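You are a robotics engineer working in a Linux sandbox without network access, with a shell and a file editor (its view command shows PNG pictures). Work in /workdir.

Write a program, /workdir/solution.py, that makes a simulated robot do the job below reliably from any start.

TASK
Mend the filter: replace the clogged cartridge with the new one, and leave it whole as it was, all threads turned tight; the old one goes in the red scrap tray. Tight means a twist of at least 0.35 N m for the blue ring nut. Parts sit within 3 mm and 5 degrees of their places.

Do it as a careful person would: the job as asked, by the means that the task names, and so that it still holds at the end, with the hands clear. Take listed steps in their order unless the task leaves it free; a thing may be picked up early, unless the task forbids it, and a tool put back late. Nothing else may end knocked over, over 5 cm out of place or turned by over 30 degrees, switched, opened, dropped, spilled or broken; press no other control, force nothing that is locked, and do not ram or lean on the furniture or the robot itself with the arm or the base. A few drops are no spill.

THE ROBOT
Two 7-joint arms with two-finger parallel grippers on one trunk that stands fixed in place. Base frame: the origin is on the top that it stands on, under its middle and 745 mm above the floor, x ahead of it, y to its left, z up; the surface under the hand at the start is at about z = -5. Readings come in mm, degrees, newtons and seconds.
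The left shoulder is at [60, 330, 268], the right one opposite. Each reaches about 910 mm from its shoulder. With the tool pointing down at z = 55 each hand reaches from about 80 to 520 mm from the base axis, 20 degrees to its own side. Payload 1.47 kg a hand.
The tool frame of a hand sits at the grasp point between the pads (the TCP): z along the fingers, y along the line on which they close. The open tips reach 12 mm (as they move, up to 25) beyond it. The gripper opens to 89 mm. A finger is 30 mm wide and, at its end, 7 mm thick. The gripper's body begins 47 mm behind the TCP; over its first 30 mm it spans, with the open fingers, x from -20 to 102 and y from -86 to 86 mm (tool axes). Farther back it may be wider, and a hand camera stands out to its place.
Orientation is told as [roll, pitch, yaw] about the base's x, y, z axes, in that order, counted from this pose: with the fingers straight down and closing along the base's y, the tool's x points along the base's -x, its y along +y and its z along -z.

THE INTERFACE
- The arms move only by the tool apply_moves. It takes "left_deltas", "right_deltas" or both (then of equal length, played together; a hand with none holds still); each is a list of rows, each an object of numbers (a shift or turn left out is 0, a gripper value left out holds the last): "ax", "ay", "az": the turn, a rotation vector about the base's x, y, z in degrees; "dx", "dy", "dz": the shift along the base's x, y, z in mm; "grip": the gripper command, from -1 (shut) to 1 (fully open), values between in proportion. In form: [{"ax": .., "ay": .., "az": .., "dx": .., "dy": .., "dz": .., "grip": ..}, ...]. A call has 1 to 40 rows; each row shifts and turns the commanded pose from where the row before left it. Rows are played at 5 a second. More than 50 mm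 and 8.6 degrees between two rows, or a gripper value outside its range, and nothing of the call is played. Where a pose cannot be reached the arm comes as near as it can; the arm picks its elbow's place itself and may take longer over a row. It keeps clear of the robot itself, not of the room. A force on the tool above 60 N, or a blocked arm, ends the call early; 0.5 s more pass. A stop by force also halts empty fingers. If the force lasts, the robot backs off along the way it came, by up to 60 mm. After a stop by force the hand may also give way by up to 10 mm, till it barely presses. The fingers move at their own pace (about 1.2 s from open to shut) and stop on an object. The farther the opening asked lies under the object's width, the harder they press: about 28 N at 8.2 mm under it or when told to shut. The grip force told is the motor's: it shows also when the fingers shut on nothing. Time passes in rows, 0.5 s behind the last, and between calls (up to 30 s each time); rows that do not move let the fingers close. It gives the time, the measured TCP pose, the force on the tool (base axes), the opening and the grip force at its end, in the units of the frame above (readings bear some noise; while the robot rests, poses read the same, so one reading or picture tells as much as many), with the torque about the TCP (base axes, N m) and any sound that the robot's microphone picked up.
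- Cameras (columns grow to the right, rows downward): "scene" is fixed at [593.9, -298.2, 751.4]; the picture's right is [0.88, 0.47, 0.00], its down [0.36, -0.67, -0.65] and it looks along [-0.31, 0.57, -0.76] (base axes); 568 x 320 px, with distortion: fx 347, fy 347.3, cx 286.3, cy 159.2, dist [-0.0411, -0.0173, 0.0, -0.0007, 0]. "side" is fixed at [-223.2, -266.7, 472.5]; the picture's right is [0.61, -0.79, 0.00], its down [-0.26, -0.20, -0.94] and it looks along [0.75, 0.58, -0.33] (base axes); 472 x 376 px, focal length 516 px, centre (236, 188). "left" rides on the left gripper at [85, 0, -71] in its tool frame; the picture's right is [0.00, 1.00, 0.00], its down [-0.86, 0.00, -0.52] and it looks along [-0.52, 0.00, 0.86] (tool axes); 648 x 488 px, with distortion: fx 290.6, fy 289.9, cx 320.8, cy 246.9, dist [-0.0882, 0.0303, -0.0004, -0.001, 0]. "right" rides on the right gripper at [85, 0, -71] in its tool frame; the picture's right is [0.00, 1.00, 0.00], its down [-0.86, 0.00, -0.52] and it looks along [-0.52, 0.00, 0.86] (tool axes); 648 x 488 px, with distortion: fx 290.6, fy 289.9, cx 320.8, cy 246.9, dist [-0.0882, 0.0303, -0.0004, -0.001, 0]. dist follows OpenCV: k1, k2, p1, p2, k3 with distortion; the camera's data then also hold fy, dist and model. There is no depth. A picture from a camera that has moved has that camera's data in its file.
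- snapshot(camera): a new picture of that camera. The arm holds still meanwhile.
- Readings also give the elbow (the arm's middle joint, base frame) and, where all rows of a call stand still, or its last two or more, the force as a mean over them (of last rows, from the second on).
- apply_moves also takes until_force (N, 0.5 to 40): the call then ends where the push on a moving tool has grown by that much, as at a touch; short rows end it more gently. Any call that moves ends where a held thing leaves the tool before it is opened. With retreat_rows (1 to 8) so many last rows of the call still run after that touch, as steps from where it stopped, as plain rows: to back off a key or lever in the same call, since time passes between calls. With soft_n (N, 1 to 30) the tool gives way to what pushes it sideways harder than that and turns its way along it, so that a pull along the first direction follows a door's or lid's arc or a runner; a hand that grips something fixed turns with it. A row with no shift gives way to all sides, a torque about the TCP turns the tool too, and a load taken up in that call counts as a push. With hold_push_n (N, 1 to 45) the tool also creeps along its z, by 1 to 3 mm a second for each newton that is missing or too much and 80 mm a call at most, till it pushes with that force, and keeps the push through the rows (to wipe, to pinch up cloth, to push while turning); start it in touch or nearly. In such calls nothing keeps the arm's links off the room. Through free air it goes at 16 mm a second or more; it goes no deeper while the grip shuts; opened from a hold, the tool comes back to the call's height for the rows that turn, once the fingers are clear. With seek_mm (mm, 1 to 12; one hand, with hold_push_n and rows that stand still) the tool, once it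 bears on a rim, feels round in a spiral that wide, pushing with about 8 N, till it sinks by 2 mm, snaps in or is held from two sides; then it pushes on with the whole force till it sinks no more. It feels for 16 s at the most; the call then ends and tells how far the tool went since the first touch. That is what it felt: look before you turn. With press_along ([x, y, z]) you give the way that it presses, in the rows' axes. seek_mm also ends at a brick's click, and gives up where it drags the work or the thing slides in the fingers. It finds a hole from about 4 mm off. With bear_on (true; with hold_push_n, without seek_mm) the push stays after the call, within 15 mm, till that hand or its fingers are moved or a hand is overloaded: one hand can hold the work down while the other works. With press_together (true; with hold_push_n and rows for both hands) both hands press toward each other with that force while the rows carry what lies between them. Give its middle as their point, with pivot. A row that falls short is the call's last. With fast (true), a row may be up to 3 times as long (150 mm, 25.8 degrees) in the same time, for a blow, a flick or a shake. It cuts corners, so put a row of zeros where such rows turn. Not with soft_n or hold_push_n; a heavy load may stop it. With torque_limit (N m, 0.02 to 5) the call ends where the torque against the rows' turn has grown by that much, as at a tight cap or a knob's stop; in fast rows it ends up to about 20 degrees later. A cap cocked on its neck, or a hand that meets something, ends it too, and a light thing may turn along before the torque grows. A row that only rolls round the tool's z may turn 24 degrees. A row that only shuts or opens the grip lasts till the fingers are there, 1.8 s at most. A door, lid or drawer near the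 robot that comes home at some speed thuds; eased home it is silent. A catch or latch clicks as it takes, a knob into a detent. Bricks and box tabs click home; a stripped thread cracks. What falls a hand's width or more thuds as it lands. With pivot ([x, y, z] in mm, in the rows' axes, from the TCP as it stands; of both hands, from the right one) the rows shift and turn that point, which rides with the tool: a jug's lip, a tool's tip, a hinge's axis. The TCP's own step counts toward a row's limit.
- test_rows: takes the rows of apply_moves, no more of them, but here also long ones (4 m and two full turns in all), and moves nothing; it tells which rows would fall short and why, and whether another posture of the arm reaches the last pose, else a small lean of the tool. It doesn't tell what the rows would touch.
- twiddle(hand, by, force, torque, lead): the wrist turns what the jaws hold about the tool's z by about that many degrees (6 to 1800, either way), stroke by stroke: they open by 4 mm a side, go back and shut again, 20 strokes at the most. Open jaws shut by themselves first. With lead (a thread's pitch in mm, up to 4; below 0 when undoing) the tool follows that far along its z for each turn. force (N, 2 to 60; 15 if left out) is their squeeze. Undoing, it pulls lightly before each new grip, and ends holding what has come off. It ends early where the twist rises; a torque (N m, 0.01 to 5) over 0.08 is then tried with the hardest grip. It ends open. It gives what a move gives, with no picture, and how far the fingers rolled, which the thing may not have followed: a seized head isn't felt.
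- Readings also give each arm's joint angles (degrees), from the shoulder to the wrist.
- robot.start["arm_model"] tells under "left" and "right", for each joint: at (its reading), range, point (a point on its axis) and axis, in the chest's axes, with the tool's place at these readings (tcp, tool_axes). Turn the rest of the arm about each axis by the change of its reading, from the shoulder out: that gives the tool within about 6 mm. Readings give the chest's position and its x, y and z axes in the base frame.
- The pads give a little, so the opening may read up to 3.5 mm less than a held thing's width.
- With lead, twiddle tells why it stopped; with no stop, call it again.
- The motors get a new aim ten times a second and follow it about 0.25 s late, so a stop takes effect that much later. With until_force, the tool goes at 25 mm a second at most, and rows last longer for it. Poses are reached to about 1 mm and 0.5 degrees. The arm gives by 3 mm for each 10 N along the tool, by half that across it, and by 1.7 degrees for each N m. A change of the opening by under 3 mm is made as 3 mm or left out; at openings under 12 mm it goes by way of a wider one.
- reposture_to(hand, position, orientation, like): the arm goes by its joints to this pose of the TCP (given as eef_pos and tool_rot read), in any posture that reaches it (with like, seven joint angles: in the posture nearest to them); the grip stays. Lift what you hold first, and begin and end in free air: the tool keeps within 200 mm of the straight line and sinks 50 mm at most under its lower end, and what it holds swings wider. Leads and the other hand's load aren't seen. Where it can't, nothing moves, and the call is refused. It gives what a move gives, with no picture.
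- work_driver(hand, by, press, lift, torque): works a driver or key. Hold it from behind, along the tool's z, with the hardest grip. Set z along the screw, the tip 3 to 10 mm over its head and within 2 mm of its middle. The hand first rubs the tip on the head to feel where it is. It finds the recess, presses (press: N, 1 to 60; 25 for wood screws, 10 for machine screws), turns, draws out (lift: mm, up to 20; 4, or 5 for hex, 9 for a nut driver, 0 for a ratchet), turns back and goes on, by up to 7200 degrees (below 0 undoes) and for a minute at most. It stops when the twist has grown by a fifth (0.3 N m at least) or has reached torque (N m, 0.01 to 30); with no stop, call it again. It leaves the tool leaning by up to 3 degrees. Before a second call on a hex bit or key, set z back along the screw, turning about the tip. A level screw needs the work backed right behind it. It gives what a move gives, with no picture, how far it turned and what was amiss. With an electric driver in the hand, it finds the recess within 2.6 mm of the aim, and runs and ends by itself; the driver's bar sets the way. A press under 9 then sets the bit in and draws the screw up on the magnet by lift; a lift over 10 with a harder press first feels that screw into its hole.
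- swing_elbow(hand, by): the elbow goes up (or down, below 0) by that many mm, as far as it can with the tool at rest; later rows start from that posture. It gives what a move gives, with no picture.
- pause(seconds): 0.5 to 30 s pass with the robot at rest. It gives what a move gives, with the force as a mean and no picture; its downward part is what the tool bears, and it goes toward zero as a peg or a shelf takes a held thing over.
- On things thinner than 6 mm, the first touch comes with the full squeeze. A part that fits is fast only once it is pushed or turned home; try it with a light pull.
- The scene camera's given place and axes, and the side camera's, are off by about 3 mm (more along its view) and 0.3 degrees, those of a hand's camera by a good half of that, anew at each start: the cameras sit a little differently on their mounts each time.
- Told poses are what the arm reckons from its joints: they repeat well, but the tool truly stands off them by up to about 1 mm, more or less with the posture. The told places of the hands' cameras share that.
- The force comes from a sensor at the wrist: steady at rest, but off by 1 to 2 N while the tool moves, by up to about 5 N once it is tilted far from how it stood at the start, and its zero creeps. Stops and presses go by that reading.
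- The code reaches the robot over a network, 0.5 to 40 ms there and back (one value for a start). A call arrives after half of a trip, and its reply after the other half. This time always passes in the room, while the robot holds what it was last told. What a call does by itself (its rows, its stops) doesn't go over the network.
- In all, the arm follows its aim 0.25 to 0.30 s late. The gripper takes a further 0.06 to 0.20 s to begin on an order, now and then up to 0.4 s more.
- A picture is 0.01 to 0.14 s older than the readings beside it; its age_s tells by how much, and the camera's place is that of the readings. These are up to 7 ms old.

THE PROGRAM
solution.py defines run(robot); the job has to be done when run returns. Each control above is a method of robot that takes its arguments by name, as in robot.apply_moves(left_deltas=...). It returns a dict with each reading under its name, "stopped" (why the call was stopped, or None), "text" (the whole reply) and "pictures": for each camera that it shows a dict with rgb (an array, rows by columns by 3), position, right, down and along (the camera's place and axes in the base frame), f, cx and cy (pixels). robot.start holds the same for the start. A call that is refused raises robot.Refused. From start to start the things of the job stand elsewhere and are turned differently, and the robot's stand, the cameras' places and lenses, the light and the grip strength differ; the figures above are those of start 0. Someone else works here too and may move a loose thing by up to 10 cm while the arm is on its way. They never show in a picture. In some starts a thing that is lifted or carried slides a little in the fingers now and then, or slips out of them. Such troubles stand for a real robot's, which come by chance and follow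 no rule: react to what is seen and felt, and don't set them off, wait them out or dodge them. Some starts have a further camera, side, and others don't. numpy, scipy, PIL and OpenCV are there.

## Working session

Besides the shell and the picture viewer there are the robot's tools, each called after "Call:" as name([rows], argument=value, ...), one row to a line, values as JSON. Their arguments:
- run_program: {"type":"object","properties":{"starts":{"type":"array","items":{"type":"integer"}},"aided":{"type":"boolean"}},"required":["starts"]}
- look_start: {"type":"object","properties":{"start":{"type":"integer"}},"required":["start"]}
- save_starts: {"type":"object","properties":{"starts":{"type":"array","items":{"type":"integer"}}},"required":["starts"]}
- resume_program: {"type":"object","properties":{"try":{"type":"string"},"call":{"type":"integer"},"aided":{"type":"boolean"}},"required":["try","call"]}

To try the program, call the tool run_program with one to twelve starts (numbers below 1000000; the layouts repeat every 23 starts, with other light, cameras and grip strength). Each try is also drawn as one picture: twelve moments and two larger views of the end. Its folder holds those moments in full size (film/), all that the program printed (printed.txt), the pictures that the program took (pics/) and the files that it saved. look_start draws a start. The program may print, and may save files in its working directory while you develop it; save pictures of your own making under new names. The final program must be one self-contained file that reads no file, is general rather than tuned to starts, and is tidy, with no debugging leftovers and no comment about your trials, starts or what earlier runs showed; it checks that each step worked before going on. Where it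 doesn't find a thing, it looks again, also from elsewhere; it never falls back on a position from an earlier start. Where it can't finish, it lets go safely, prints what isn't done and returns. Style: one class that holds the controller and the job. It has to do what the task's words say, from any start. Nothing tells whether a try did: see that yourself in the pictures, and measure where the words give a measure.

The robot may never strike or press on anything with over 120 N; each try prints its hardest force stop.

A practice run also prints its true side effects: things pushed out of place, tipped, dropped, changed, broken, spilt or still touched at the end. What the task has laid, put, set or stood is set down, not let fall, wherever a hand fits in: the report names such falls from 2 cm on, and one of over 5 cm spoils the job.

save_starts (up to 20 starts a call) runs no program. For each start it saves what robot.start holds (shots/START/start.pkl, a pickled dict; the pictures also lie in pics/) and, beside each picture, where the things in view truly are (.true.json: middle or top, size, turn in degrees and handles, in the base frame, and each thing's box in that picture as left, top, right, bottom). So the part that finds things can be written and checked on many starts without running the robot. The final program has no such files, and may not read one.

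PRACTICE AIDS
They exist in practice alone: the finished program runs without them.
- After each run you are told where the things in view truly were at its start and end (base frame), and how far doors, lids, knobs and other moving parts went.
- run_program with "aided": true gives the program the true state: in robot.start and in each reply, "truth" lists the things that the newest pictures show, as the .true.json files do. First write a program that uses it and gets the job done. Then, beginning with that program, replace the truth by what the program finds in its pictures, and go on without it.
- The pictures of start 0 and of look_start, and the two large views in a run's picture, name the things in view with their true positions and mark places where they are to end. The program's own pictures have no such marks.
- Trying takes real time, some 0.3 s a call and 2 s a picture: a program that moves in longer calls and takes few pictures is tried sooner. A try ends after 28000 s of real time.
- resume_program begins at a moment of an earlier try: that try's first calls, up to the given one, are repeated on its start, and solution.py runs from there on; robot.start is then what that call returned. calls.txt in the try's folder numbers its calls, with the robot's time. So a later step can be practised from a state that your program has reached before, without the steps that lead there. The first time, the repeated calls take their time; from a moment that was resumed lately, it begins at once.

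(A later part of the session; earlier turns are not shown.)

```bash
cd /workdir && ls && wc -l src/* && cat build.sh && cat src/a_vision.py
```

```text
__pycache__
build.sh
dev
m_scene.png
m_side.png
old
pics
runs
shots
solution.py
src
start0
summ.py
v.png
v_right.png
v_side.png
  370 src/a_vision.py
  932 src/b_job.py
 1302 total
cd /workdir
if [ "$1" = dev ]; then cat src/a_vision.py src/b_job.py dev/tail.py $2 > solution.py; else cat src/a_vision.py src/b_job.py > solution.py; fi
python3 -m pyflakes solution.py 2>/dev/null || python3 -m py_compile solution.py
"""Replace the clogged cartridge of the limescale filter and screw the filter tight again.

The left hand does the work. It finds each part with its own camera, by fitting the outline of a
model made of stacked drums. The right hand holds the old cartridge when other parts stick on it.
Lengths are in mm, angles in degrees and forces in newtons.
"""
from collections import namedtuple
from contextlib import suppress
from itertools import chain, islice, product

import cv2
import numpy as np
from scipy.optimize import least_squares
from scipy.spatial.transform import Rotation

Drum = namedtuple("Drum", "radius low high paint bore", defaults=(0.0,))
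Part = namedtuple("Part", "tips width waist girth side mouth inside seated")
Pose = namedtuple("Pose", "origin axis size")
View = namedtuple("View", "position axes lens slopes grain paints clear")
Outline = namedtuple("Outline", "edge tangent patch paint")

UP = np.array([0.0, 0.0, 1.0])
LEVEL = np.array([1.0, 1.0, 0.0])

# The parts at nominal size, with heights counted from the rim of the neck of the assembled filter.
# A pile is a tuple of parts that sit on one another, the top one first.
NUT, DOME, SEAL, OLD, NEW, NECK = "ring nut", "dome", "seal disc", "clogged cartridge", "new cartridge", "filter"
CARTRIDGES = (OLD, NEW)
ASSEMBLY = (NEW, SEAL, DOME, NUT)
SHAPES = {
    NUT: (Drum(26.2, -9, 8, "blue", 22.5), Drum(26.2, 8, 12.2, "blue", 17.2)),
    DOME: (Drum(21.8, 4, 7.4, "white", 13), Drum(16.5, 7.4, 34, "white")),
    SEAL: (Drum(21.8, 0, 3.8, "black", 7.5), Drum(11.5, 3.8, 18, "black", 7.5)),
    OLD: (Drum(17, -84, -6, "brown"), Drum(17.4, -6, -0.8, None), Drum(6.9, -0.8, 26, None)),
    NEW: (Drum(17, -84, -6, "white"), Drum(17.4, -6, -0.8, "green"), Drum(6.9, -0.8, 26, "green")),
    NECK: (Drum(21.7, -15.5, 0, "blue", 19),),
}
# tips, width: where the fingertips go when they come from above, and how wide the part is there.
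# waist, girth: the same for a grip from the side. side: how far it leans when it lies on its side.
# mouth, inside, seated: its height over its seat where it meets the part below, has gone in, and looks seated.
PARTS = {
    NUT: Part(tips=-5.5, width=52.5, waist=1.5, girth=52.5, side=90, mouth=45, inside=11, seated=4),
    DOME: Part(tips=12, width=32, waist=5.7, girth=43, side=101, mouth=22, inside=11, seated=4),
    SEAL: Part(tips=6.5, width=23.2, waist=2, girth=43, side=126, mouth=26, inside=23.5, seated=4),
    OLD: Part(tips=3, width=14, waist=-38, girth=34.5, side=90, mouth=84, inside=81, seated=8),
    NEW: Part(tips=3, width=14, waist=-38, girth=34.5, side=90, mouth=84, inside=81, seated=8),
}
SEEN = {NUT: 0.33, DOME: 0.33, SEAL: 0.22, OLD: 0.18, NEW: 0.28, NECK: 0.3}  # the likeness from which a part counts as seen


def unit(vector):
    return vector / np.maximum(np.linalg.norm(vector, axis=-1, keepdims=True), 1e-9)


def ramp(value, low, high):
    return np.clip((value - low) / (high - low), 0, 1)


def apart(points, other):
    """The level distance."""
    return np.linalg.norm((points - other)[..., :2], axis=-1)


def turn_of(angles):
    return Rotation.from_euler("xyz", angles, degrees=True)


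def best_first(found):
    return sorted(found, key=lambda item: -item[0])


def grid(reach, step):
    """A level square of points around the origin."""
    ticks = np.arange(-round(reach / step), round(reach / step) + 1) * step
    return np.stack(np.meshgrid(ticks, ticks, [0.0]), -1)[:, :, 0]


def shape_of(pile, lifted=(), lift=0.0):
    """The drums of a pile, some of its parts lifted; what is sunk in the filter is left out."""
    drums = []
    for name in pile:
        floor = -7 if NECK in pile and name in CARTRIDGES else -np.inf
        rise = lift if name in lifted else 0
        drums += [drum._replace(low=max(drum.low + rise, floor), high=drum.high + rise)
                  for drum in SHAPES[name] if drum.high + rise > floor + 2]
    return drums


def top_shape(pile):
    """The drums by which a pile is found. On the filter, only the top part counts, and the dome inside the nut."""
    top = pile[:2] if pile[:2] == (NUT, DOME) else pile[:1]
    return shape_of((*top, NECK))[:-1] if NECK in pile[1:] else shape_of(pile)


def shifted(pose, shift):
    return pose._replace(origin=pose.origin + shift)


def waist_of(pile, pose):
    return pose.origin + PARTS[pile[-1]].waist * pose.size * pose.axis


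def resting(pile, point, axis, size):
    """The pose of a pile that rests on the level of a point, with its waist over it."""
    sag = max(drum.radius * np.hypot(*axis[:2]) - end * axis[2] for drum in shape_of(pile) for end in (drum.low, drum.high))
    return Pose(point + size * (sag * UP - PARTS[pile[-1]].waist * axis * LEVEL), axis, size)


def foot_of(pile, pose):
    """The point under a pile's waist, at the level of its lowest edge."""
    return pose.origin - resting(pile, 0 * UP, pose.axis, pose.size).origin


def resting_axes(pile):
    """The ways that a pile's axis may point once it has fallen on a level surface."""
    slender = pile[-1] in CARTRIDGES
    lying = [turn_of([0, PARTS[pile[-1]].side, yaw]).apply(UP) for yaw in range(0, 360, 15 if slender else 30)]
    return lying + ([UP] if slender else [UP, -UP])


def make_view(picture):
    """The camera model, the edge maps and the paint maps of a picture."""
    image = cv2.GaussianBlur(picture["rgb"].astype(np.float32), (0, 0), 0.8)
    slopes = [cv2.Sobel(image, cv2.CV_32F, i, 1 - i, scale=1 / 8) for i in (1, 0)]
    doubled = ((slopes[0] + 1j * slopes[1]) ** 2).sum(2)
    doubled /= np.abs(doubled) + 60
    grain = cv2.GaussianBlur(np.dstack([doubled.real, doubled.imag]), (0, 0), 1.0)
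    red, green, blue = cv2.split(image)
    value = image.max(2)
    tint = (value - image.min(2)) / (value + 15)
    warmth = (red - blue) / (red + 15)
    hue = (green - blue) / (np.abs(red - blue) + 15)
    paints = {
        "blue": ramp((blue - red) / (blue + 15), 0.12, 0.3) * ramp((blue - green) / (blue + 15), 0.0, 0.1),
        "green": ramp((green - np.maximum(red, blue)) / (green + 15), 0.05, 0.18),
        "red": ramp((red - green) / (red + 15), 0.25, 0.75) * ramp(hue, 0.36, 0.26),
        "white": ramp(tint, 0.38, 0.22) * ramp(value, 60, 100),
        "black": ramp(tint, 0.4, 0.25) * ramp(value, 135, 95),
        "wood": np.maximum(ramp(warmth, -0.06, 0.0) * ramp(value, 50, 70), ramp(image.min(2), 200, 220)),
        "brown": ramp(warmth, 0.2, 0.42) * ramp(hue, 0.0, 0.25) * ramp(hue, 0.8, 0.62),
    }
    lens = (picture["f"], picture.get("fy", picture["f"]), picture["cx"], picture["cy"], *picture.get("dist", [0] * 5))
    axes = np.array([picture["right"], picture["down"], picture["along"]], float)
    return View(np.array(picture["position"], float), axes, lens, slopes, grain, paints, np.ones_like(value))


def remount(view, mount):
    """The view with its camera shifted and turned on its mount, along its own axes."""
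    turn = Rotation.from_rotvec(mount[3:], degrees=True).as_matrix()
    return view._replace(position=view.position + mount[:3] @ view.axes, axes=turn.T @ view.axes)


def project(view, points):
    fx, fy, cx, cy, k1, k2, p1, p2, k3 = view.lens
    local = (points - view.position) @ view.axes.T
    depth = np.maximum(local[..., 2], 1.0)
    x, y = local[..., 0] / depth, local[..., 1] / depth
    r2 = np.minimum(x * x + y * y, 2.5)
    radial = 1 + r2 * (k1 + r2 * (k2 + r2 * k3))
    return np.stack([fx * (x * radial + 2 * p1 * x * y + p2 * (r2 + 2 * x * x)) + cx,
                     fy * (y * radial + 2 * p2 * x * y + p1 * (r2 + 2 * y * y)) + cy], -1)


def sample(image, pixels):
    """The image's values at an array of pixels with two leading axes; zero outside it."""
    return cv2.remap(image, np.clip(pixels, -9, 9999).astype(np.float32), None, cv2.INTER_LINEAR)


def hide(view, bodies):
    """The view without the pixels that these convex bodies cover."""
    clear = view.clear.copy()
    for corners in bodies:
        cv2.fillConvexPoly(clear, cv2.convexHull(np.round(project(view, corners)).astype(np.int32)), 0)
    return view._replace(clear=clear)


def circle(radius, height, spacing):
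    """Points on a level circle, and its tangents there."""
    angle = np.linspace(0, 2 * np.pi, max(6, int(2 * np.pi * radius / spacing)), endpoint=False)
    spoke = np.stack([np.cos(angle), np.sin(angle), 0 * angle], 1)
    return radius * spoke + height * UP, np.cross(UP, spoke)


def frame_of(axis, toward):
    side = unit(np.cross(axis, toward + np.array([1e-3, 2e-3, 3e-3])))
    return np.array([np.cross(side, axis), side, axis])


def bodies_of(shape, pose, margin):
    """Points around each drum of a shape."""
    return [pose.origin + pose.size * np.vstack([circle(drum.radius + margin, height, 6)[0] for height in (
        drum.low - margin, drum.high + margin)]) @ frame_of(pose.axis, 0) for drum in shape]


def in_sight(shape, points, eye):
    """Which points no drum hides from the eye, all in the shape's own frame."""
    ray = eye - points
    a, b, c = (ray[:, :2] ** 2).sum(1) + 1e-9, (ray * points)[:, :2].sum(1), (points[:, :2] ** 2).sum(1)
    free = np.ones(len(points), bool)
    for drum in shape:
        root = np.sqrt(np.maximum(b * b - a * (c - (drum.radius - 0.3) ** 2), 0))
        ends = (np.array([[drum.low + 0.3], [drum.high - 0.3]]) - points[:, 2]) / (ray[:, 2] + 1e-9)
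        span = np.array([np.maximum((-b - root) / a, ends.min(0)).clip(0), np.minimum((root - b) / a, ends.max(0))])
        free &= (span[1] <= span[0]) | (a * span ** 2 + 2 * b * span + c < (drum.bore + 0.3) ** 2).all(0)
    return free


def outline(shape, pose, eye, spacing):
    """The points on edges and on painted faces that the eye sees, as offsets from the origin."""
    frame = frame_of(pose.axis, eye - pose.origin)
    eye = frame @ (eye - pose.origin) / pose.size
    edges, patches, paints = [], [np.zeros((0, 3))], []
    rims = [(radius, end, drum.paint) for drum in shape for end in (drum.low, drum.high)
            for radius in (drum.radius, drum.bore) if radius]
    edges += [circle(*rim[:2], spacing) for rim in rims if rims.count(rim) == 1]
    for drum in shape:
        heights = np.arange(drum.low + spacing / 2, drum.high, spacing)
        near = drum.radius / max(eye[0], drum.radius)
        for sign in (-1, 1):
            flank = drum.radius * np.array([near, sign * np.sqrt(1 - near ** 2), 0])
            edges.append((flank + heights[:, None] * UP, np.tile(UP, (len(heights), 1))))
        if drum.paint:
            belts = np.linspace(drum.low, drum.high, 3 + int((drum.high - drum.low) / (5 * spacing)))[1:-1]
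            rings = [(drum.radius, height) for height in belts]
            rings += [(max(drum.radius - 3, (drum.radius + drum.bore) / 2), end) for end in (drum.low, drum.high)]
            patches.append(np.vstack([circle(*ring, 2 * spacing)[0] for ring in rings]))
            paints += [drum.paint] * len(patches[-1])
    edge, tangent = (np.vstack(column) for column in zip(*edges))
    patch = np.vstack(patches)
    seen, shown = in_sight(shape, edge, eye), in_sight(shape, patch, eye)
    return Outline(pose.size * edge[seen] @ frame, tangent[seen] @ frame,
                   pose.size * patch[shown] @ frame, np.array(paints)[shown])


def normals(view, points, tangents):
    along = unit(project(view, points + 0.2 * tangents) - project(view, points))
    return along[:, ::-1] * [1, -1]


def likeness(shape, pose, view, shifts=np.zeros((1, 3)), spacing=3.0):
    """How well, from 0 to 1, edges and paint agree with the shape, for each shift of its pose.

    Edges count only as far as they agree in all directions, so that a straight border scores little.
    """
    def weighted(values, pixels):
        weights = sample(view.clear, pixels)
        return values * weights / np.maximum(weights.sum(1, keepdims=True), 0.3 * weights.shape[1])

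    line = outline(shape, pose, view.position, spacing)
    origins = (pose.origin + shifts)[:, None]
    nx, ny = normals(view, pose.origin + line.edge, line.tangent).T
    doubled = np.stack([nx * nx - ny * ny, 2 * nx * ny], 1)
    pixels = project(view, origins + line.edge)
    support = weighted(np.einsum("spk,pk->sp", sample(view.grain, pixels), doubled), pixels)
    balanced = support.sum(1).clip(0) ** 2 - ((support @ doubled) ** 2).sum(1)
    score = np.sqrt(balanced.clip(0) / (1 - (doubled.mean(0) ** 2).sum()))
    for paint in set(line.paint):
        pixels = project(view, origins + line.patch[line.paint == paint])
        score *= weighted(sample(view.paints[paint], pixels), pixels).sum(1) ** (1 / len(set(line.paint)))
    return score


def search(shape, guesses, views, reach, keep=8):
    """The best (likeness, pose) among the guessed poses, each shifted level by up to reach."""
    def best(pose, shifts, spacing):
        scores = np.mean([likeness(shape, pose, view, shifts, spacing) for view in views], 0)
        return scores.max(), shifted(pose, shifts[scores.argmax()])

    cells, coarse, fine = (grid(*span).reshape(-1, 3) for span in ((reach, 80), (min(reach, 40), 3), (2.5, 0.5)))
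    found = best_first(best(shifted(pose, cell), coarse, 6.0) for pose in guesses for cell in cells)
    return best_first(best(pose, fine, 3.0) for _, pose in found[:keep])[0]


def nearest_edges(view, pixels, across, reach):
    """For each pixel, a strong edge close by along its normal, and the weight of that edge."""
    steps = np.arange(-reach - 1, reach + 1.1, 0.25)
    spots = pixels[:, None] + steps[:, None] * across[:, None]
    slope = sum(sample(view.slopes[i], spots) * across[:, i, None, None] for i in (0, 1))
    strength = cv2.GaussianBlur(np.linalg.norm(slope, axis=2), (9, 1), 1.5)
    peaks = strength[:, 1:-1] * (strength[:, 1:-1] > np.maximum(strength[:, :-2], strength[:, 2:]))
    pick = np.arange(len(pixels)), (np.sqrt(peaks) * np.exp(-(steps[1:-1] / reach) ** 2)).argmax(1)
    return spots[:, 1:-1][pick], ramp(peaks[pick], 2, 16) * sample(view.clear, pixels[None])[0]


def refine(shape, pose, views, shift, lean=(0, 0, 0), growth=0.0, slack=0.0):
    """Fit the pose to the edges in the views; return it and a correction of the camera's mount.

    shift, lean, growth and slack tell how far its origin, axis and size and the mount may be off.
    """
    def unpack(values):
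        change = np.zeros(len(spread))
        change[spread > 0] = values * spread[spread > 0]
        return change[:3], Rotation.from_rotvec(change[3:6], degrees=True).as_matrix(), 1 + change[6], change[7:]

    def pixels_of(values):
        offset, turn, scale, mount = unpack(values)
        return [project(remount(view, mount), pose.origin + offset + scale * line.edge @ turn.T)
                for view, line in zip(views, lines)]

    def misfit(values, goals, reach):
        errors = np.concatenate([((pixels - goal) * across).sum(1) * weight for pixels, across, (goal, weight)
                                 in zip(pixels_of(values), acrosses, goals)])
        return np.concatenate([np.sign(errors) * np.sqrt(np.log1p((errors / (0.3 * reach)) ** 2)), values])

    spread = np.array([*shift, *lean, growth] + [slack] * 3 + [slack / 10] * 3, float)
    lines = [outline(shape, pose, view.position, 2.0) for view in views]
    acrosses = [normals(view, pose.origin + line.edge, line.tangent) for view, line in zip(views, lines)]
    values = np.zeros((spread > 0).sum())
    for reach in (5, 3, 2, 2):
        goals = [nearest_edges(*each, reach) for each in zip(views, pixels_of(values), acrosses)]
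        values = least_squares(misfit, values, args=(goals, reach), max_nfev=25).x
    offset, turn, scale, mount = unpack(values)
    return Pose(pose.origin + offset, turn @ pose.axis, pose.size * scale), mount


def measure(shape, pose, views, rises, reach):
    """The (likeness, pose) of a shape that stands about as guessed, but higher or lower or to one side."""
    _, pose = search(shape, [shifted(pose, rise * UP) for rise in rises], views, reach)
    pose, _ = refine(shape, pose, views, (5, 5, 5), (0, 0, 0) if pose.axis[2] == 1 else (5, 5, 5))
    return min(likeness(shape, pose, view)[0] for view in views), pose


def make_out(pile, guesses, views):
    """Each (likeness, pose) that a fallen pile may have near the guesses; it may lie aslant on something."""
    def swung(pose, turn):
        axis = unit(pose.axis + np.radians(turn) @ frame_of(pose.axis, 0))
        return Pose(waist_of(pile, pose) - PARTS[pile[-1]].waist * pose.size * axis, axis, pose.size)

    def climb(pose):
        for step in (14, 14, 8, 4):
            tries = [shifted(swung(pose, turn), rise * step * UP) for turn in grid(step, step).reshape(-1, 3) for rise in (-0.4, 0, 0.4)]
            _, pose = search(shape, tries, views, 6, keep=4)
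        return measure(shape, pose._replace(axis=UP) if pose.axis[2] > 0.993 else pose, views, [0], 3)

    shape = shape_of(pile)
    starts = best_first(search(shape, [guess], views, 40) for guess in guesses)
    return [climb(pose) for _, pose in starts[:6]]


def find_tray(view, centre):
    """The middle of the red tray in the level plane through centre, or None."""
    step = 3
    plane = centre + grid(480, step)
    red = sample(view.paints["red"] * view.clear, project(view, plane))
    squares = []
    for level in (0.2, 0.35, 0.5, 0.65, 0.8):
        mask = cv2.morphologyEx((red > level).astype(np.uint8), cv2.MORPH_OPEN, np.ones((3, 3)))
        for contour in cv2.findContours(mask, cv2.RETR_EXTERNAL, cv2.CHAIN_APPROX_SIMPLE)[0]:
            middle, sides, _ = cv2.minAreaRect(contour)
            if 110 < step * min(sides) and step * max(sides) < 220:
                fill = (cv2.contourArea(contour) + cv2.contourArea(cv2.convexHull(contour))) / 2 / max(sides) ** 2
                squares.append((fill, plane[0, 0] + step * np.array([*middle, 0])))
    fill, middle = max(squares, key=lambda item: item[0], default=(0, None))
    return middle if fill > 0.6 else None


def room_map(view, centre, hidden):
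    """Points of the level plane through centre, and how far around each the table looks bare.

    What the hand and its load cover counts as bare if hidden is 1, and as taken if it is 0.
    """
    step = 2
    plane = centre + grid(480, step)
    contrast = np.sqrt(sum(slope ** 2 for slope in view.slopes).sum(2))
    plain = (contrast < 20) * view.paints["wood"] * view.clear + hidden * (1 - view.clear)
    _, labels, stats, _ = cv2.connectedComponentsWithStats((sample(plain, project(view, plane)) < 0.6).astype(np.uint8))
    bare = (labels == 0) | (stats[labels, cv2.CC_STAT_AREA] < 30)
    room = step * cv2.distanceTransform(bare.astype(np.uint8), cv2.DIST_L2, 5)
    _, labels, stats, _ = cv2.connectedComponentsWithStats((room > 20).astype(np.uint8))
    return plane, room * (stats[labels, cv2.CC_STAT_AREA] * step ** 2 > 170 ** 2)
```

```bash
cd /workdir && sed -n 1,480p src/b_job.py
```

```text
NECK_HEIGHT = 118  # of its rim over the table
DOME_TOP = 36
TRAY_FLOOR = 4
TIGHT = 0.35  # N m
MAX_STEPS, MAX_SETBACKS = 150, 24
LEFT_BASE, RIGHT_BASE = np.array([60.0, 330.0, 0.0]), np.array([60.0, -330.0, 0.0])
LOOKOUTS = (((265, 150, 450), -130), ((370, -70, 400), -120), ((400, 330, 400), -130), ((330, 130, 400), 40))
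HANDOVER, HANDOVER_WRIST = np.array([340.0, 130.0, 390.0]), 105
# Places of the right hand when it points level, each with the bearing of its fingers.
STATIONS = {"in": ((340, 130, 350), 70), "near": ((299, 17, 350), 70), "aside": ((415, -100, 350), 48)}
WRISTS = (-90, -60, -120, -30, -150, 0, 30, 60, 90, 120, 150)  # angles of the last joint, the handiest first
PROBES = ((0, 0), (2.2, 0), (-2.2, 0), (0, 2.2), (0, -2.2), (4.4, 0), (-4.4, 0))  # where to feel for an opening
OPEN = 89
PALM = 47  # from the grasp point back to the gripper's body
PAD = 8  # from the fingertips back to the place on the pads that grips
STIFFNESS = 1.7  # of the left arm, in newtons per mm downward
# Points on the left hand in its own frame, which is the base's when it points down: z is up, the camera at -x.
HAND = np.array([(x, y, z) for xs, half, heights in (((-17, 17), 50, (10,)), ((-38, 20), 80, (47,)),
                                                     ((-102, -70), 45, (47, 100)), ((-40, 40), 70, (77, 130, 180)),
                                                     ((-110, 0, 110), 100, (250,)))
                 for x in xs for y in np.linspace(-half, half, 5) for z in heights])


def tip_length(gap):
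    """How far the fingertips reach beyond the grasp point at this opening."""
    return np.sqrt(55 ** 2 - (gap / 2 - 9) ** 2) - 30


def pad_depth(tilt):
    """How far the corner of a tilted finger lies under the place that grips."""
    return PAD * np.cos(np.radians(tilt)) + 12 * abs(np.sin(np.radians(tilt)))


def wrapped(angle):
    return (angle + 180) % 360 - 180


def bearing_of(vector):
    return np.degrees(np.arctan2(vector[1], vector[0]))


def lean_of(axis):
    """How far an axis leans from upright toward x."""
    return np.degrees(np.arctan2(axis[0], axis[2])) if axis[2] > -0.99 else 180.0


def yaw_for(point, wrist):
    """The left hand's yaw over a point, with its last joint at about this angle."""
    return bearing_of(point - LEFT_BASE) + 180 + wrist


def row(shift=(0, 0, 0), turn=(0, 0, 0)):
    return dict(zip(("dx", "dy", "dz", "ax", "ay", "az"), map(float, (*shift, *turn))))


def rows_between(start, goal, step, turn):
    """Rows from one pose of the left hand to another, on a way that keeps off the arm's base."""
    change = goal - start
    count = int(np.ceil(max(np.linalg.norm(change[:3]) / step, np.linalg.norm(change[3:]) / turn, 1)))
    path = np.linspace(start, goal, count + 1)
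    radii = apart(path[:, :3], LEFT_BASE)
    path[:, :3] += unit((path[:, :3] - LEFT_BASE) * LEVEL) * (min(radii[0], radii[-1], 260) - radii).clip(0)[:, None]
    return [row(b[:3] - a[:3], (turn_of(b[3:]) * turn_of(a[3:]).inv()).as_rotvec(degrees=True)) for a, b in zip(path, path[1:])]


def grip_order(gap):
    return float(np.clip(2 * gap / OPEN - 1, -1, 1))


def room_from(posts, points):
    """How far the points stay from upright posts, each given as (x, y, z of its top, radius)."""
    posts = np.array(posts, float)[:, None]
    return np.maximum(apart(posts[..., :3], points) - posts[..., 3], points[..., 2] - posts[..., 2]).min()


class FilterMender:
    """Drives the arms and does the job. A step that did not work raises RuntimeError."""

    def __init__(self, robot):
        self.robot = robot
        self.reading = robot.start
        self.aim = np.array([*self.reading["left_eef_pos"], *self.reading["left_tool_rot"]])  # as commanded
        self.mount = np.zeros(6)  # the left camera's error on its mount
        self.size = 1.0
        self.table = -5.0
        self.tray = None
        self.spares = None
        self.rear = None  # the way from the filter to the leaflet behind it
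        self.fixtures = [(0, 0, 900, 60), (*LEFT_BASE[:2], 300, 80), (*RIGHT_BASE[:2], 300, 80)]
        self.overview = None
        self.places = {}  # the pose of each part that is neither astray nor in the left hand
        self.astray = {}  # the piles that have fallen, and where each was last
        self.load = ()  # the pile in the left hand,
        self.hold = None  # its pose in the hand,
        self.square = True  # and whether it was gripped upright, from straight above
        self.misses = []  # poses of the hand in which a grip failed
        self.helper = "rest"  # where the right hand is: at rest or at one of its stations
        self.scrapped = False
        self.pulls = 0  # how often the nut has been pulled against its stop
        self.tight = False
        self.done = False

    # ---- The arms

    def read(self, name, hand="left"):
        return np.array(self.reading[f"{hand}_{name}"])

    def force(self):
        return np.array(self.reading.get("left_mean force", self.reading["left_wrist_force"]))

    def wrist(self):
        return self.read("joint angles")[6]

    def play(self, rows, hand="left", **limits):
        """Play the rows, and tell whether they ran to their end."""
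        for first in range(0, len(rows), 40):
            self.reading = self.robot.apply_moves(**{f"{hand}_deltas": rows[first:first + 40]}, **limits)
            if self.reading["stopped"]:
                return False
        return True

    def grip(self, gap, hand="left"):
        self.play([{"grip": grip_order(gap)}, {}], hand)
        return self.read("finger_gap", hand)

    def measured(self):
        """The left hand's pose, with its yaw unwrapped by the wrist's angle."""
        pose = np.concatenate([self.read("eef_pos"), self.read("tool_rot")])
        pose[5] += 360 * np.round((yaw_for(pose[:3], self.wrist()) - pose[5]) / 360)
        return pose

    def move(self, position=None, angles=None, step=30.0, turn=8.0, gap=None, settle=True, **limits):
        """Move the left hand; return False where one of the limits stopped it."""
        start = self.aim
        goal = np.concatenate([start[:3] if position is None else position, start[3:] if angles is None else angles])
        rows = rows_between(start, goal, step, turn)
        if gap is not None:
            rows[0]["grip"] = grip_order(gap)
        through = self.play(rows + [{}, {}] * settle, **limits)
        if through:
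            self.aim = goal
        elif "row's line" in self.reading["text"]:
            change = goal - start
            self.aim = start + change * ((self.read("eef_pos") - start[:3]) @ change[:3]) / (change[:3] @ change[:3])
        else:
            self.aim = self.measured()
        self.check_load()
        if not through and not limits:
            raise RuntimeError(f"the left arm was {self.reading['stopped']}")
        shortfall = through * (np.linalg.norm(self.read("eef_pos") - goal[:3]) - np.linalg.norm(self.force()))
        if shortfall > 15 or "out of reach" in self.reading["text"]:
            self.aim = self.measured()
        if shortfall > 15:
            raise RuntimeError("the left arm fell short")
        return through

    def lift(self, height, **options):
        return self.move(self.aim[:3] + height * UP, **options)

    def roll(self, angle, turn=23.0, **options):
        return self.move(angles=self.aim[3:] + angle * UP, turn=turn, **options)

    def ease(self, position, angles=None, **options):
        """Move the left hand slowly, where it should touch nothing."""
        if not self.move(position, angles, step=8, until_force=8, **options):
            raise RuntimeError("something is in the way of the left hand")

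    def bear_down(self, push, twist=0.0):
        """Press on what is gripped with this force. The arm springs outward as it gives, so its aim is drawn in."""
        force = self.force()
        give = (UP + 0.3 * unit((self.aim[:3] - LEFT_BASE) * LEVEL)) * (push - force[2]) / STIFFNESS
        self.move(self.aim[:3] - 0.9 * give + 0.3 * force * LEVEL, self.aim[3:] + twist * UP, step=5, turn=2)

    def reposture(self, hand, position, angles, like):
        self.reading = self.robot.reposture_to(hand=hand, position=list(map(float, position)), like=list(map(float, like)),
                                               orientation=wrapped(np.array(angles, float)).tolist())
        if self.reading["stopped"]:
            raise RuntimeError(f"the {hand} arm was {self.reading['stopped']}")

    def straighten(self):
        """Bring the left arm into its working posture, high over the table and with the elbow up."""
        self.lift(420 - self.aim[2], settle=False)
        place, wrist = LOOKOUTS[0]
        yaw = yaw_for(np.array(place), wrist)
        self.reposture("left", place, [0, 0, yaw], [180 + wrist - yaw, -15, 0, 70, 0, 85, wrist])
        self.aim = np.array([*place, 0, 0, yaw])

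    def safe_height(self):
        """The height at which the left hand and its load pass over the filter."""
        hanging = 20
        if self.load:
            hanging = np.linalg.norm(np.vstack(bodies_of(shape_of(self.load), self.hold, 0)), axis=1).max()
        return self.table + (NECK_HEIGHT + 36) * self.size + 15 + hanging

    def travel(self, point, yaw, height=0.0, gap=None):
        """Rise clear of the work, if need be of the leaflet too, and go over a point with the fingers down."""
        if self.aim[2] < self.safe_height() - 3:
            self.lift(self.safe_height() - self.aim[2], step=20, settle=False)
        if np.abs(self.aim[3:5]).max() > 5:
            self.move(angles=self.aim[3:] * UP, settle=False)
        if np.abs(self.read("joint angles")[[2, 4]]).max() > 55 and not self.load and self.helper == "rest":
            with suppress(self.robot.Refused):
                self.straighten()
        goal = np.array([*point[:2], max(height, self.safe_height()), 0, 0, yaw])
        rooms = [self.clearance(pose) for pose in np.linspace(self.aim, goal, 20)]
        if min(rooms) < min(rooms[0], rooms[-1], 0):
            self.lift(self.safe_height() + 130 - self.aim[2], settle=False)
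            self.move(goal[:3] * LEVEL + self.aim[2] * UP, goal[3:], settle=False)
        self.move(goal[:3], goal[3:], gap=gap)

    def within_reach(self, pose):
        """Whether the left hand can go over a pose, tilt, and come down to it."""
        over = np.array([*pose[:2], max(pose[2], self.safe_height()), *pose[3:]])
        way = [self.aim, over * [1, 1, 1, 0, 0, 1], over, pose]
        rows = [each for a, b in zip(way, way[1:]) for each in rows_between(a, b, 60, 18)]
        return "fall short" not in self.robot.test_rows(left_deltas=rows)["text"]

    def steer(self, point, yaw, lever=0.0):
        """Bring the load upright to a point; return the level error at lever along its axis."""
        axis = self.hold.axis
        angles = [np.degrees(np.arctan2(axis[1], axis[2])), -np.degrees(np.arcsin(axis[0])), yaw]
        self.move(point - turn_of(angles).apply(self.hold.origin), angles, step=12)
        now = self.held_pose()
        return (now.origin + lever * now.axis - point) * LEVEL

    def held_pose(self):
        turn = turn_of(self.read("tool_rot"))
        return Pose(self.read("eef_pos") + turn.apply(self.hold.origin), turn.apply(self.hold.axis), self.size)

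    # ---- What is where

    def pile_with(self, name):
        origin = self.places[name].origin
        return tuple(other for other in SHAPES if other in self.places and apart(self.places[other].origin, origin) < 8
                     and abs(self.places[other].origin[2] - origin[2]) < 120)

    def on_table(self):
        """The poses of the parts that the right hand does not hold either."""
        return {name: pose for name, pose in self.places.items() if pose.origin[2] < HANDOVER[2] - 80}

    def rise_of(self, pose):
        """How far a part stands over its seat on the filter."""
        return pose.origin[2] - self.places[NECK].origin[2]

    def sits(self, name, within=None):
        """Whether a part is upright on the filter, and seated or no more than this over its seat."""
        return (name in self.pile_with(NECK) and self.places[name].axis[2] == 1
                and self.rise_of(self.places[name]) < (within or PARTS[name].seated))

    def ready_for(self, name):
        """Whether the filter holds just the parts that go on before this one."""
        before = ASSEMBLY[:ASSEMBLY.index(name)]
        return all(map(self.sits, before)) and set(self.pile_with(NECK)) <= {NECK, *before, name}

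    def lose(self, pile, point):
        for name in pile:
            self.places.pop(name, None)
        self.astray[pile] = point
        self.scrapped &= OLD not in pile

    def lade(self, pile):
        for name in pile:
            self.places.pop(name, None)
        self.load = pile

    def unload(self):
        pile, pose, self.load = self.load, self.held_pose(), ()
        if pose.axis[2] > 0.99:
            self.places.update(dict.fromkeys(pile, pose._replace(axis=UP)))
        else:
            self.lose(pile, waist_of(pile, pose))

    def check_load(self):
        reason = self.reading["stopped"] or ""
        if self.load and ("left hand" in reason and "left the tool" in reason or self.read("finger_gap") < 8):
            pile, self.load = self.load, ()
            self.lose(pile, self.read("eef_pos"))
            raise RuntimeError(f"the {pile[0]} slipped out of the fingers")

    def solids(self, but=()):
        """The robot, the leaflet and the parts, as posts."""
        return self.fixtures + [(*(pose.origin + SHAPES[name][-1].high * self.size * UP), 28)
                                for name, pose in self.on_table().items() if name not in but]

    def low_things(self):
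        """The trays and the filter's base, as posts."""
        if self.tray is None:
            return []
        neck = self.places[NECK].origin
        return [(*place[:2], self.table + height, radius) for place, height, radius in (
            (self.tray, 33, 105), (self.spares, 18, 75), (neck, 10, 92), (neck, 48, 60))]

    def clearance(self, pose, but=()):
        """How far the left hand's body, in this pose, stays from the table and what is on it."""
        posts = self.solids(but) + self.low_things() + [(0, 0, self.table, 2000)]
        return room_from(posts, pose[:3] + turn_of(pose[3:]).apply(HAND))

    def plausible(self, pile, pose):
        """Whether a pile can be in this pose: neither sunk in the table nor where something else is."""
        return foot_of(pile, pose)[2] > self.table - 6 and room_from(self.solids(), waist_of(pile, pose)) > -12

    # ---- Looking

    def look(self, at_load=False):
        """A view from the left hand, without the gripper and, unless wanted, without its load."""
        view = remount(make_view(self.robot.snapshot(camera="left")["pictures"]["left"]), self.mount)
        gap = self.read("finger_gap")
        sections = ((tip_length(gap) + 1, 11, gap / 2 + 9), (tip_length(gap) - 30, 17, gap / 2 + 24), (-PALM, 17, 90))
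        finger = np.array([[x, y, -z] for z, half, outer in sections for x in (-half, half) for y in (gap / 2 - 1, outer)])
        body = np.array([[x, y, PALM] for x in (-38, 20) for y in (-90, 90)])
        turn = turn_of(self.read("tool_rot"))
        view = hide(view, [self.read("eef_pos") + turn.apply(part) for part in (finger, finger * [1, -1, 1], body)])
        if self.load and not at_load:
            view = hide(view, bodies_of(shape_of(self.load), self.held_pose(), 2 if self.square else 6))
        return view

    def lookouts(self):
        """Views of the whole work place, from one place after another."""
        for place, wrist in LOOKOUTS:
            place = np.array(place, float)
            self.travel(place, yaw_for(place, wrist), place[2], gap=None if self.load else OPEN)
            yield self.look()

    def views_of(self, point, wrists=(90, -90), height=0.0):
        """Views of a point, one for each wrist angle, from as nearly over it as the hand has room to turn."""
        over = point * LEVEL + max(height, point[2] + 80, self.safe_height()) * UP
        for place in np.linspace(over, HANDOVER, 30):
            if apart(place, LEFT_BASE) < 620 and min(self.clearance([*place, 0, 0, yaw]) for yaw in range(0, 360, 30)) > 15:
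                break
        views = []
        for wrist in wrists:
            yaw = yaw_for(place, wrist)
            if apart(self.aim[:3], place) < 1 and self.aim[2] > place[2] - 1 and not self.aim[3:5].any():
                self.roll(yaw - self.aim[5], settle=False)
            offset = turn_of([0, 0, yaw]).apply([35 if self.load else 0, 0, 0])
            self.travel(place + offset, yaw, place[2], gap=None if self.load else OPEN)
            views.append(self.look())
        return views

    def sightings(self, pile, guesses, views):
        """Poses anywhere on the table that look like a pile: the good ones at once, the doubtful ones last."""
        cells = [cell for cell in (HANDOVER * LEVEL + grid(480, 80)).reshape(-1, 3) if apart(cell, LEFT_BASE) < 720 and cell[0] > 0]
        doubtful = []
        for view in views:
            found = (search(shape_of(pile), [shifted(guess, cell) for guess in guesses], [view], 40, keep=2) for cell in cells)
            found = best_first((score, pose) for score, pose in found if score > 0.08 and self.plausible(pile, pose))
            yield from (pose for score, pose in found[:3] if score > SEEN[pile[-1]])
            doubtful += found
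        yield from (pose for _, pose in best_first(doubtful))

    def find_tray(self, view):
        for view in chain([view], self.lookouts()):
            middle = find_tray(view, HANDOVER * LEVEL + (self.table + 20) * UP)
            if middle is not None:
                return middle
        raise RuntimeError("the scrap tray is nowhere to be seen")

    def locate(self, pile):
        """Measure a pile from two opposite sides, so that the camera's errors cancel; it may have been moved."""
        shape, last = top_shape(pile), self.places[pile[0]]
        pose = last
        for _ in range(2):
            views = self.views_of(pose.origin)
            score, pose = measure(shape, pose, views, range(-16, 17, 4), 15)
            if score > SEEN[pile[0]] * (1 if pose.axis[2] == 1 else 0.55) or pile == (OLD,) and self.helper_holds():
                for name in pile:
                    covered = name == NECK or NECK in pile and name != pile[0]
                    self.places[name] = shifted(self.places[name], (pose.origin - last.origin) * LEVEL) if covered else pose
                return pose
            _, pose = search(shape, [last], self.views_of(last.origin, height=last.origin[2] + 200), 160)
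        if pile != (NECK,):
            self.lose(pile[:1] if NECK in pile else pile, last.origin)
        raise RuntimeError(f"the {pile[0]} is not where it was")

    def find_on(self, pile, base):
        """See whether a pile that is astray has fallen upright on a base, and if so note its place."""
        pose = self.places[base]
        rises = np.arange(0, PARTS[pile[-1]].mouth + 12, 4)
        shape = top_shape((*pile, *self.pile_with(base), NECK))
        score, found = measure(shape, pose, self.views_of(pose.origin + rises[-1] / 2 * UP), rises, 6)
        if score > SEEN[pile[0]] and apart(found.origin, pose.origin) < 7 and found.origin[2] > pose.origin[2] - 4:
            self.places.update(dict.fromkeys(pile, found))
            del self.astray[pile]
        return pile not in self.astray

    def leads(self, pile, lying):
        """Points on which a fallen pile may rest, the likeliest first."""
        last, neck = self.astray[pile] * LEVEL + self.table * UP, self.places[NECK].origin
        sighted = (foot_of(pile, pose) for pose in self.sightings(pile, [shifted(pose, self.table * UP) for pose in lying], self.lookouts()))
        visited = []
        for point in chain([last], islice(sighted, 2), [neck], islice(sighted, 12), last + circle(90, 0, 90)[0]):
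            if all(np.linalg.norm(point - other) > 25 for other in visited):
                visited.append(point)
                yield point

    def recover(self, pile):
        """Find a pile that has fallen. If only its lowest part is found, the others stay astray."""
        if apart(self.astray[pile], self.places[NECK].origin) < 120 and self.find_on(pile, NECK):
            return
        lying = [resting(pile, 2 * UP, axis, self.size) for axis in resting_axes(pile)]
        found = [(0.0, None, pile)]
        for count, point in enumerate(self.leads(pile, lying)):
            views = self.views_of(point + 60 * UP)
            guesses = [shifted(pose, point + rise * UP) for pose in lying for rise in (0, 15, 30)]
            for parts in {pile, pile[-1:]}:
                found += [(score * (1 if parts == pile else 0.7), pose, parts)
                          for score, pose in make_out(parts, guesses, views) if self.plausible(parts, pose)]
            score, pose, parts = best_first(found)[0]
            if score > SEEN[pile[-1]] * max(1.5 - 0.08 * count, 0.7):
                self.places.update(dict.fromkeys(parts, pose))
                point = self.astray.pop(pile)
                self.astray.update({(name,): point for name in pile if name not in parts})
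                return
        raise RuntimeError(f"the {pile[-1]} is nowhere to be seen")

    def recheck_hold(self):
        """See whether the load has slid in the fingers since it was gripped, and allow for that."""
        shape, view = shape_of(self.load), self.look(at_load=True)
        turn = turn_of(self.read("tool_rot")).inv()
        view = view._replace(position=turn.apply(view.position - self.read("eef_pos")), axes=turn.apply(view.axes))
        slides = np.arange(-20, 20.1, 0.5)[:, None] * UP
        scores = likeness(shape, self.hold, view, slides)
        if scores.max() > max(0.2, 1.4 * scores[np.abs(slides[:, 2]) <= 2].max()):
            self.hold = shifted(self.hold, slides[scores.argmax()])

    def feel_height(self):
        """Touch the top of the dome, and correct the camera's error in height by it."""
        top = self.places[DOME].origin + (DOME_TOP * self.size + tip_length(0)) * UP
        self.grip(0)
        self.move(top + 12 * UP, step=10)
        self.lift(-22, step=1.5, until_force=3)
        error = self.read("eef_pos")[2] - top[2]
        self.lift(15, settle=False)
        if abs(error) < 7:
            self.mount[:3] += error * self.overview.axes[:, 2]
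            self.table += error
            self.places = {name: shifted(pose, error * UP) for name, pose in self.places.items()}

    def survey(self):
        """Find the things, and measure the filter's size and the camera's error on it."""
        self.overview = next(self.lookouts())
        shape = shape_of((NUT, DOME))
        guesses = [Pose((self.table + NECK_HEIGHT * size) * UP, UP, size) for size in (0.93, 1.0, 1.07)]
        for pose in islice(self.sightings((NUT, DOME), guesses, chain([self.overview], self.lookouts())), 8):
            views = self.views_of(pose.origin, (-90, 90), 280) + self.views_of(pose.origin, (150, 30, -90))
            _, pose = search(shape, [shifted(pose, rise * UP) for rise in range(-20, 21, 4)], views, 18)
            pose, mount = refine(shape, pose, views, (5, 5, 8), growth=0.05, slack=1.5)
            if min(likeness(shape, pose, remount(view, mount))[0] for view in views) > SEEN[NUT]:
                break
        else:
            raise RuntimeError("the filter is nowhere to be seen")
        self.places = dict.fromkeys((NUT, DOME, SEAL, OLD, NECK), pose)
        self.mount, self.size, self.table = self.mount + mount, pose.size, pose.origin[2] - NECK_HEIGHT * pose.size
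        self.feel_height()
        self.overview = next(self.lookouts())
        guess = resting((NEW,), (self.table + TRAY_FLOOR) * UP, UP, self.size)
        spare = next(self.sightings((NEW,), [guess], chain([self.overview], self.lookouts())), None)
        if spare is None:
            raise RuntimeError("the new cartridge is nowhere to be seen")
        self.places[NEW], self.spares, self.tray = spare, spare.origin, self.find_tray(self.overview)
        rear = turn_of([0, 0, -6]).apply(unit(np.cross(self.tray - self.spares, UP)))
        self.rear = rear * np.sign(rear @ (pose.origin - LEFT_BASE / 2))
        self.fixtures += [(*(pose.origin + back * self.rear + along * np.cross(UP, self.rear))[:2], top, 30)
                          for back, top in ((125, 100), (155, 190), (190, 270), (240, 270), (290, 270), (340, 270))
                          for along in range(-255, 256, 30)]
        self.fixtures.append((*self.spares[:2], self.table + 35, 28))

    def free_spot(self, view, near, hidden=0):
        """The bare place on the table that lies nearest to a point and has room for the hand, or None."""
        neck = self.places[NECK].origin
        plane, room = room_map(view, neck * LEVEL + self.table * UP, hidden)
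        free = (room > 55) & ((plane - neck) @ self.rear < 0) & (apart(plane, self.tray) > 150) & (plane[..., 0] > 130)
        free &= (apart(plane, LEFT_BASE) > 220) & (apart(plane, LEFT_BASE) < 520) & (apart(plane, 0) > 190)
        free &= apart(plane, self.read("eef_pos", "right")) > 250
        for name, pose in self.on_table().items():
            free &= apart(plane, pose.origin) > (145 if name in (NECK, *CARTRIDGES) else 85)
        return plane[free][apart(plane[free], near).argmin()] if free.any() else None
```

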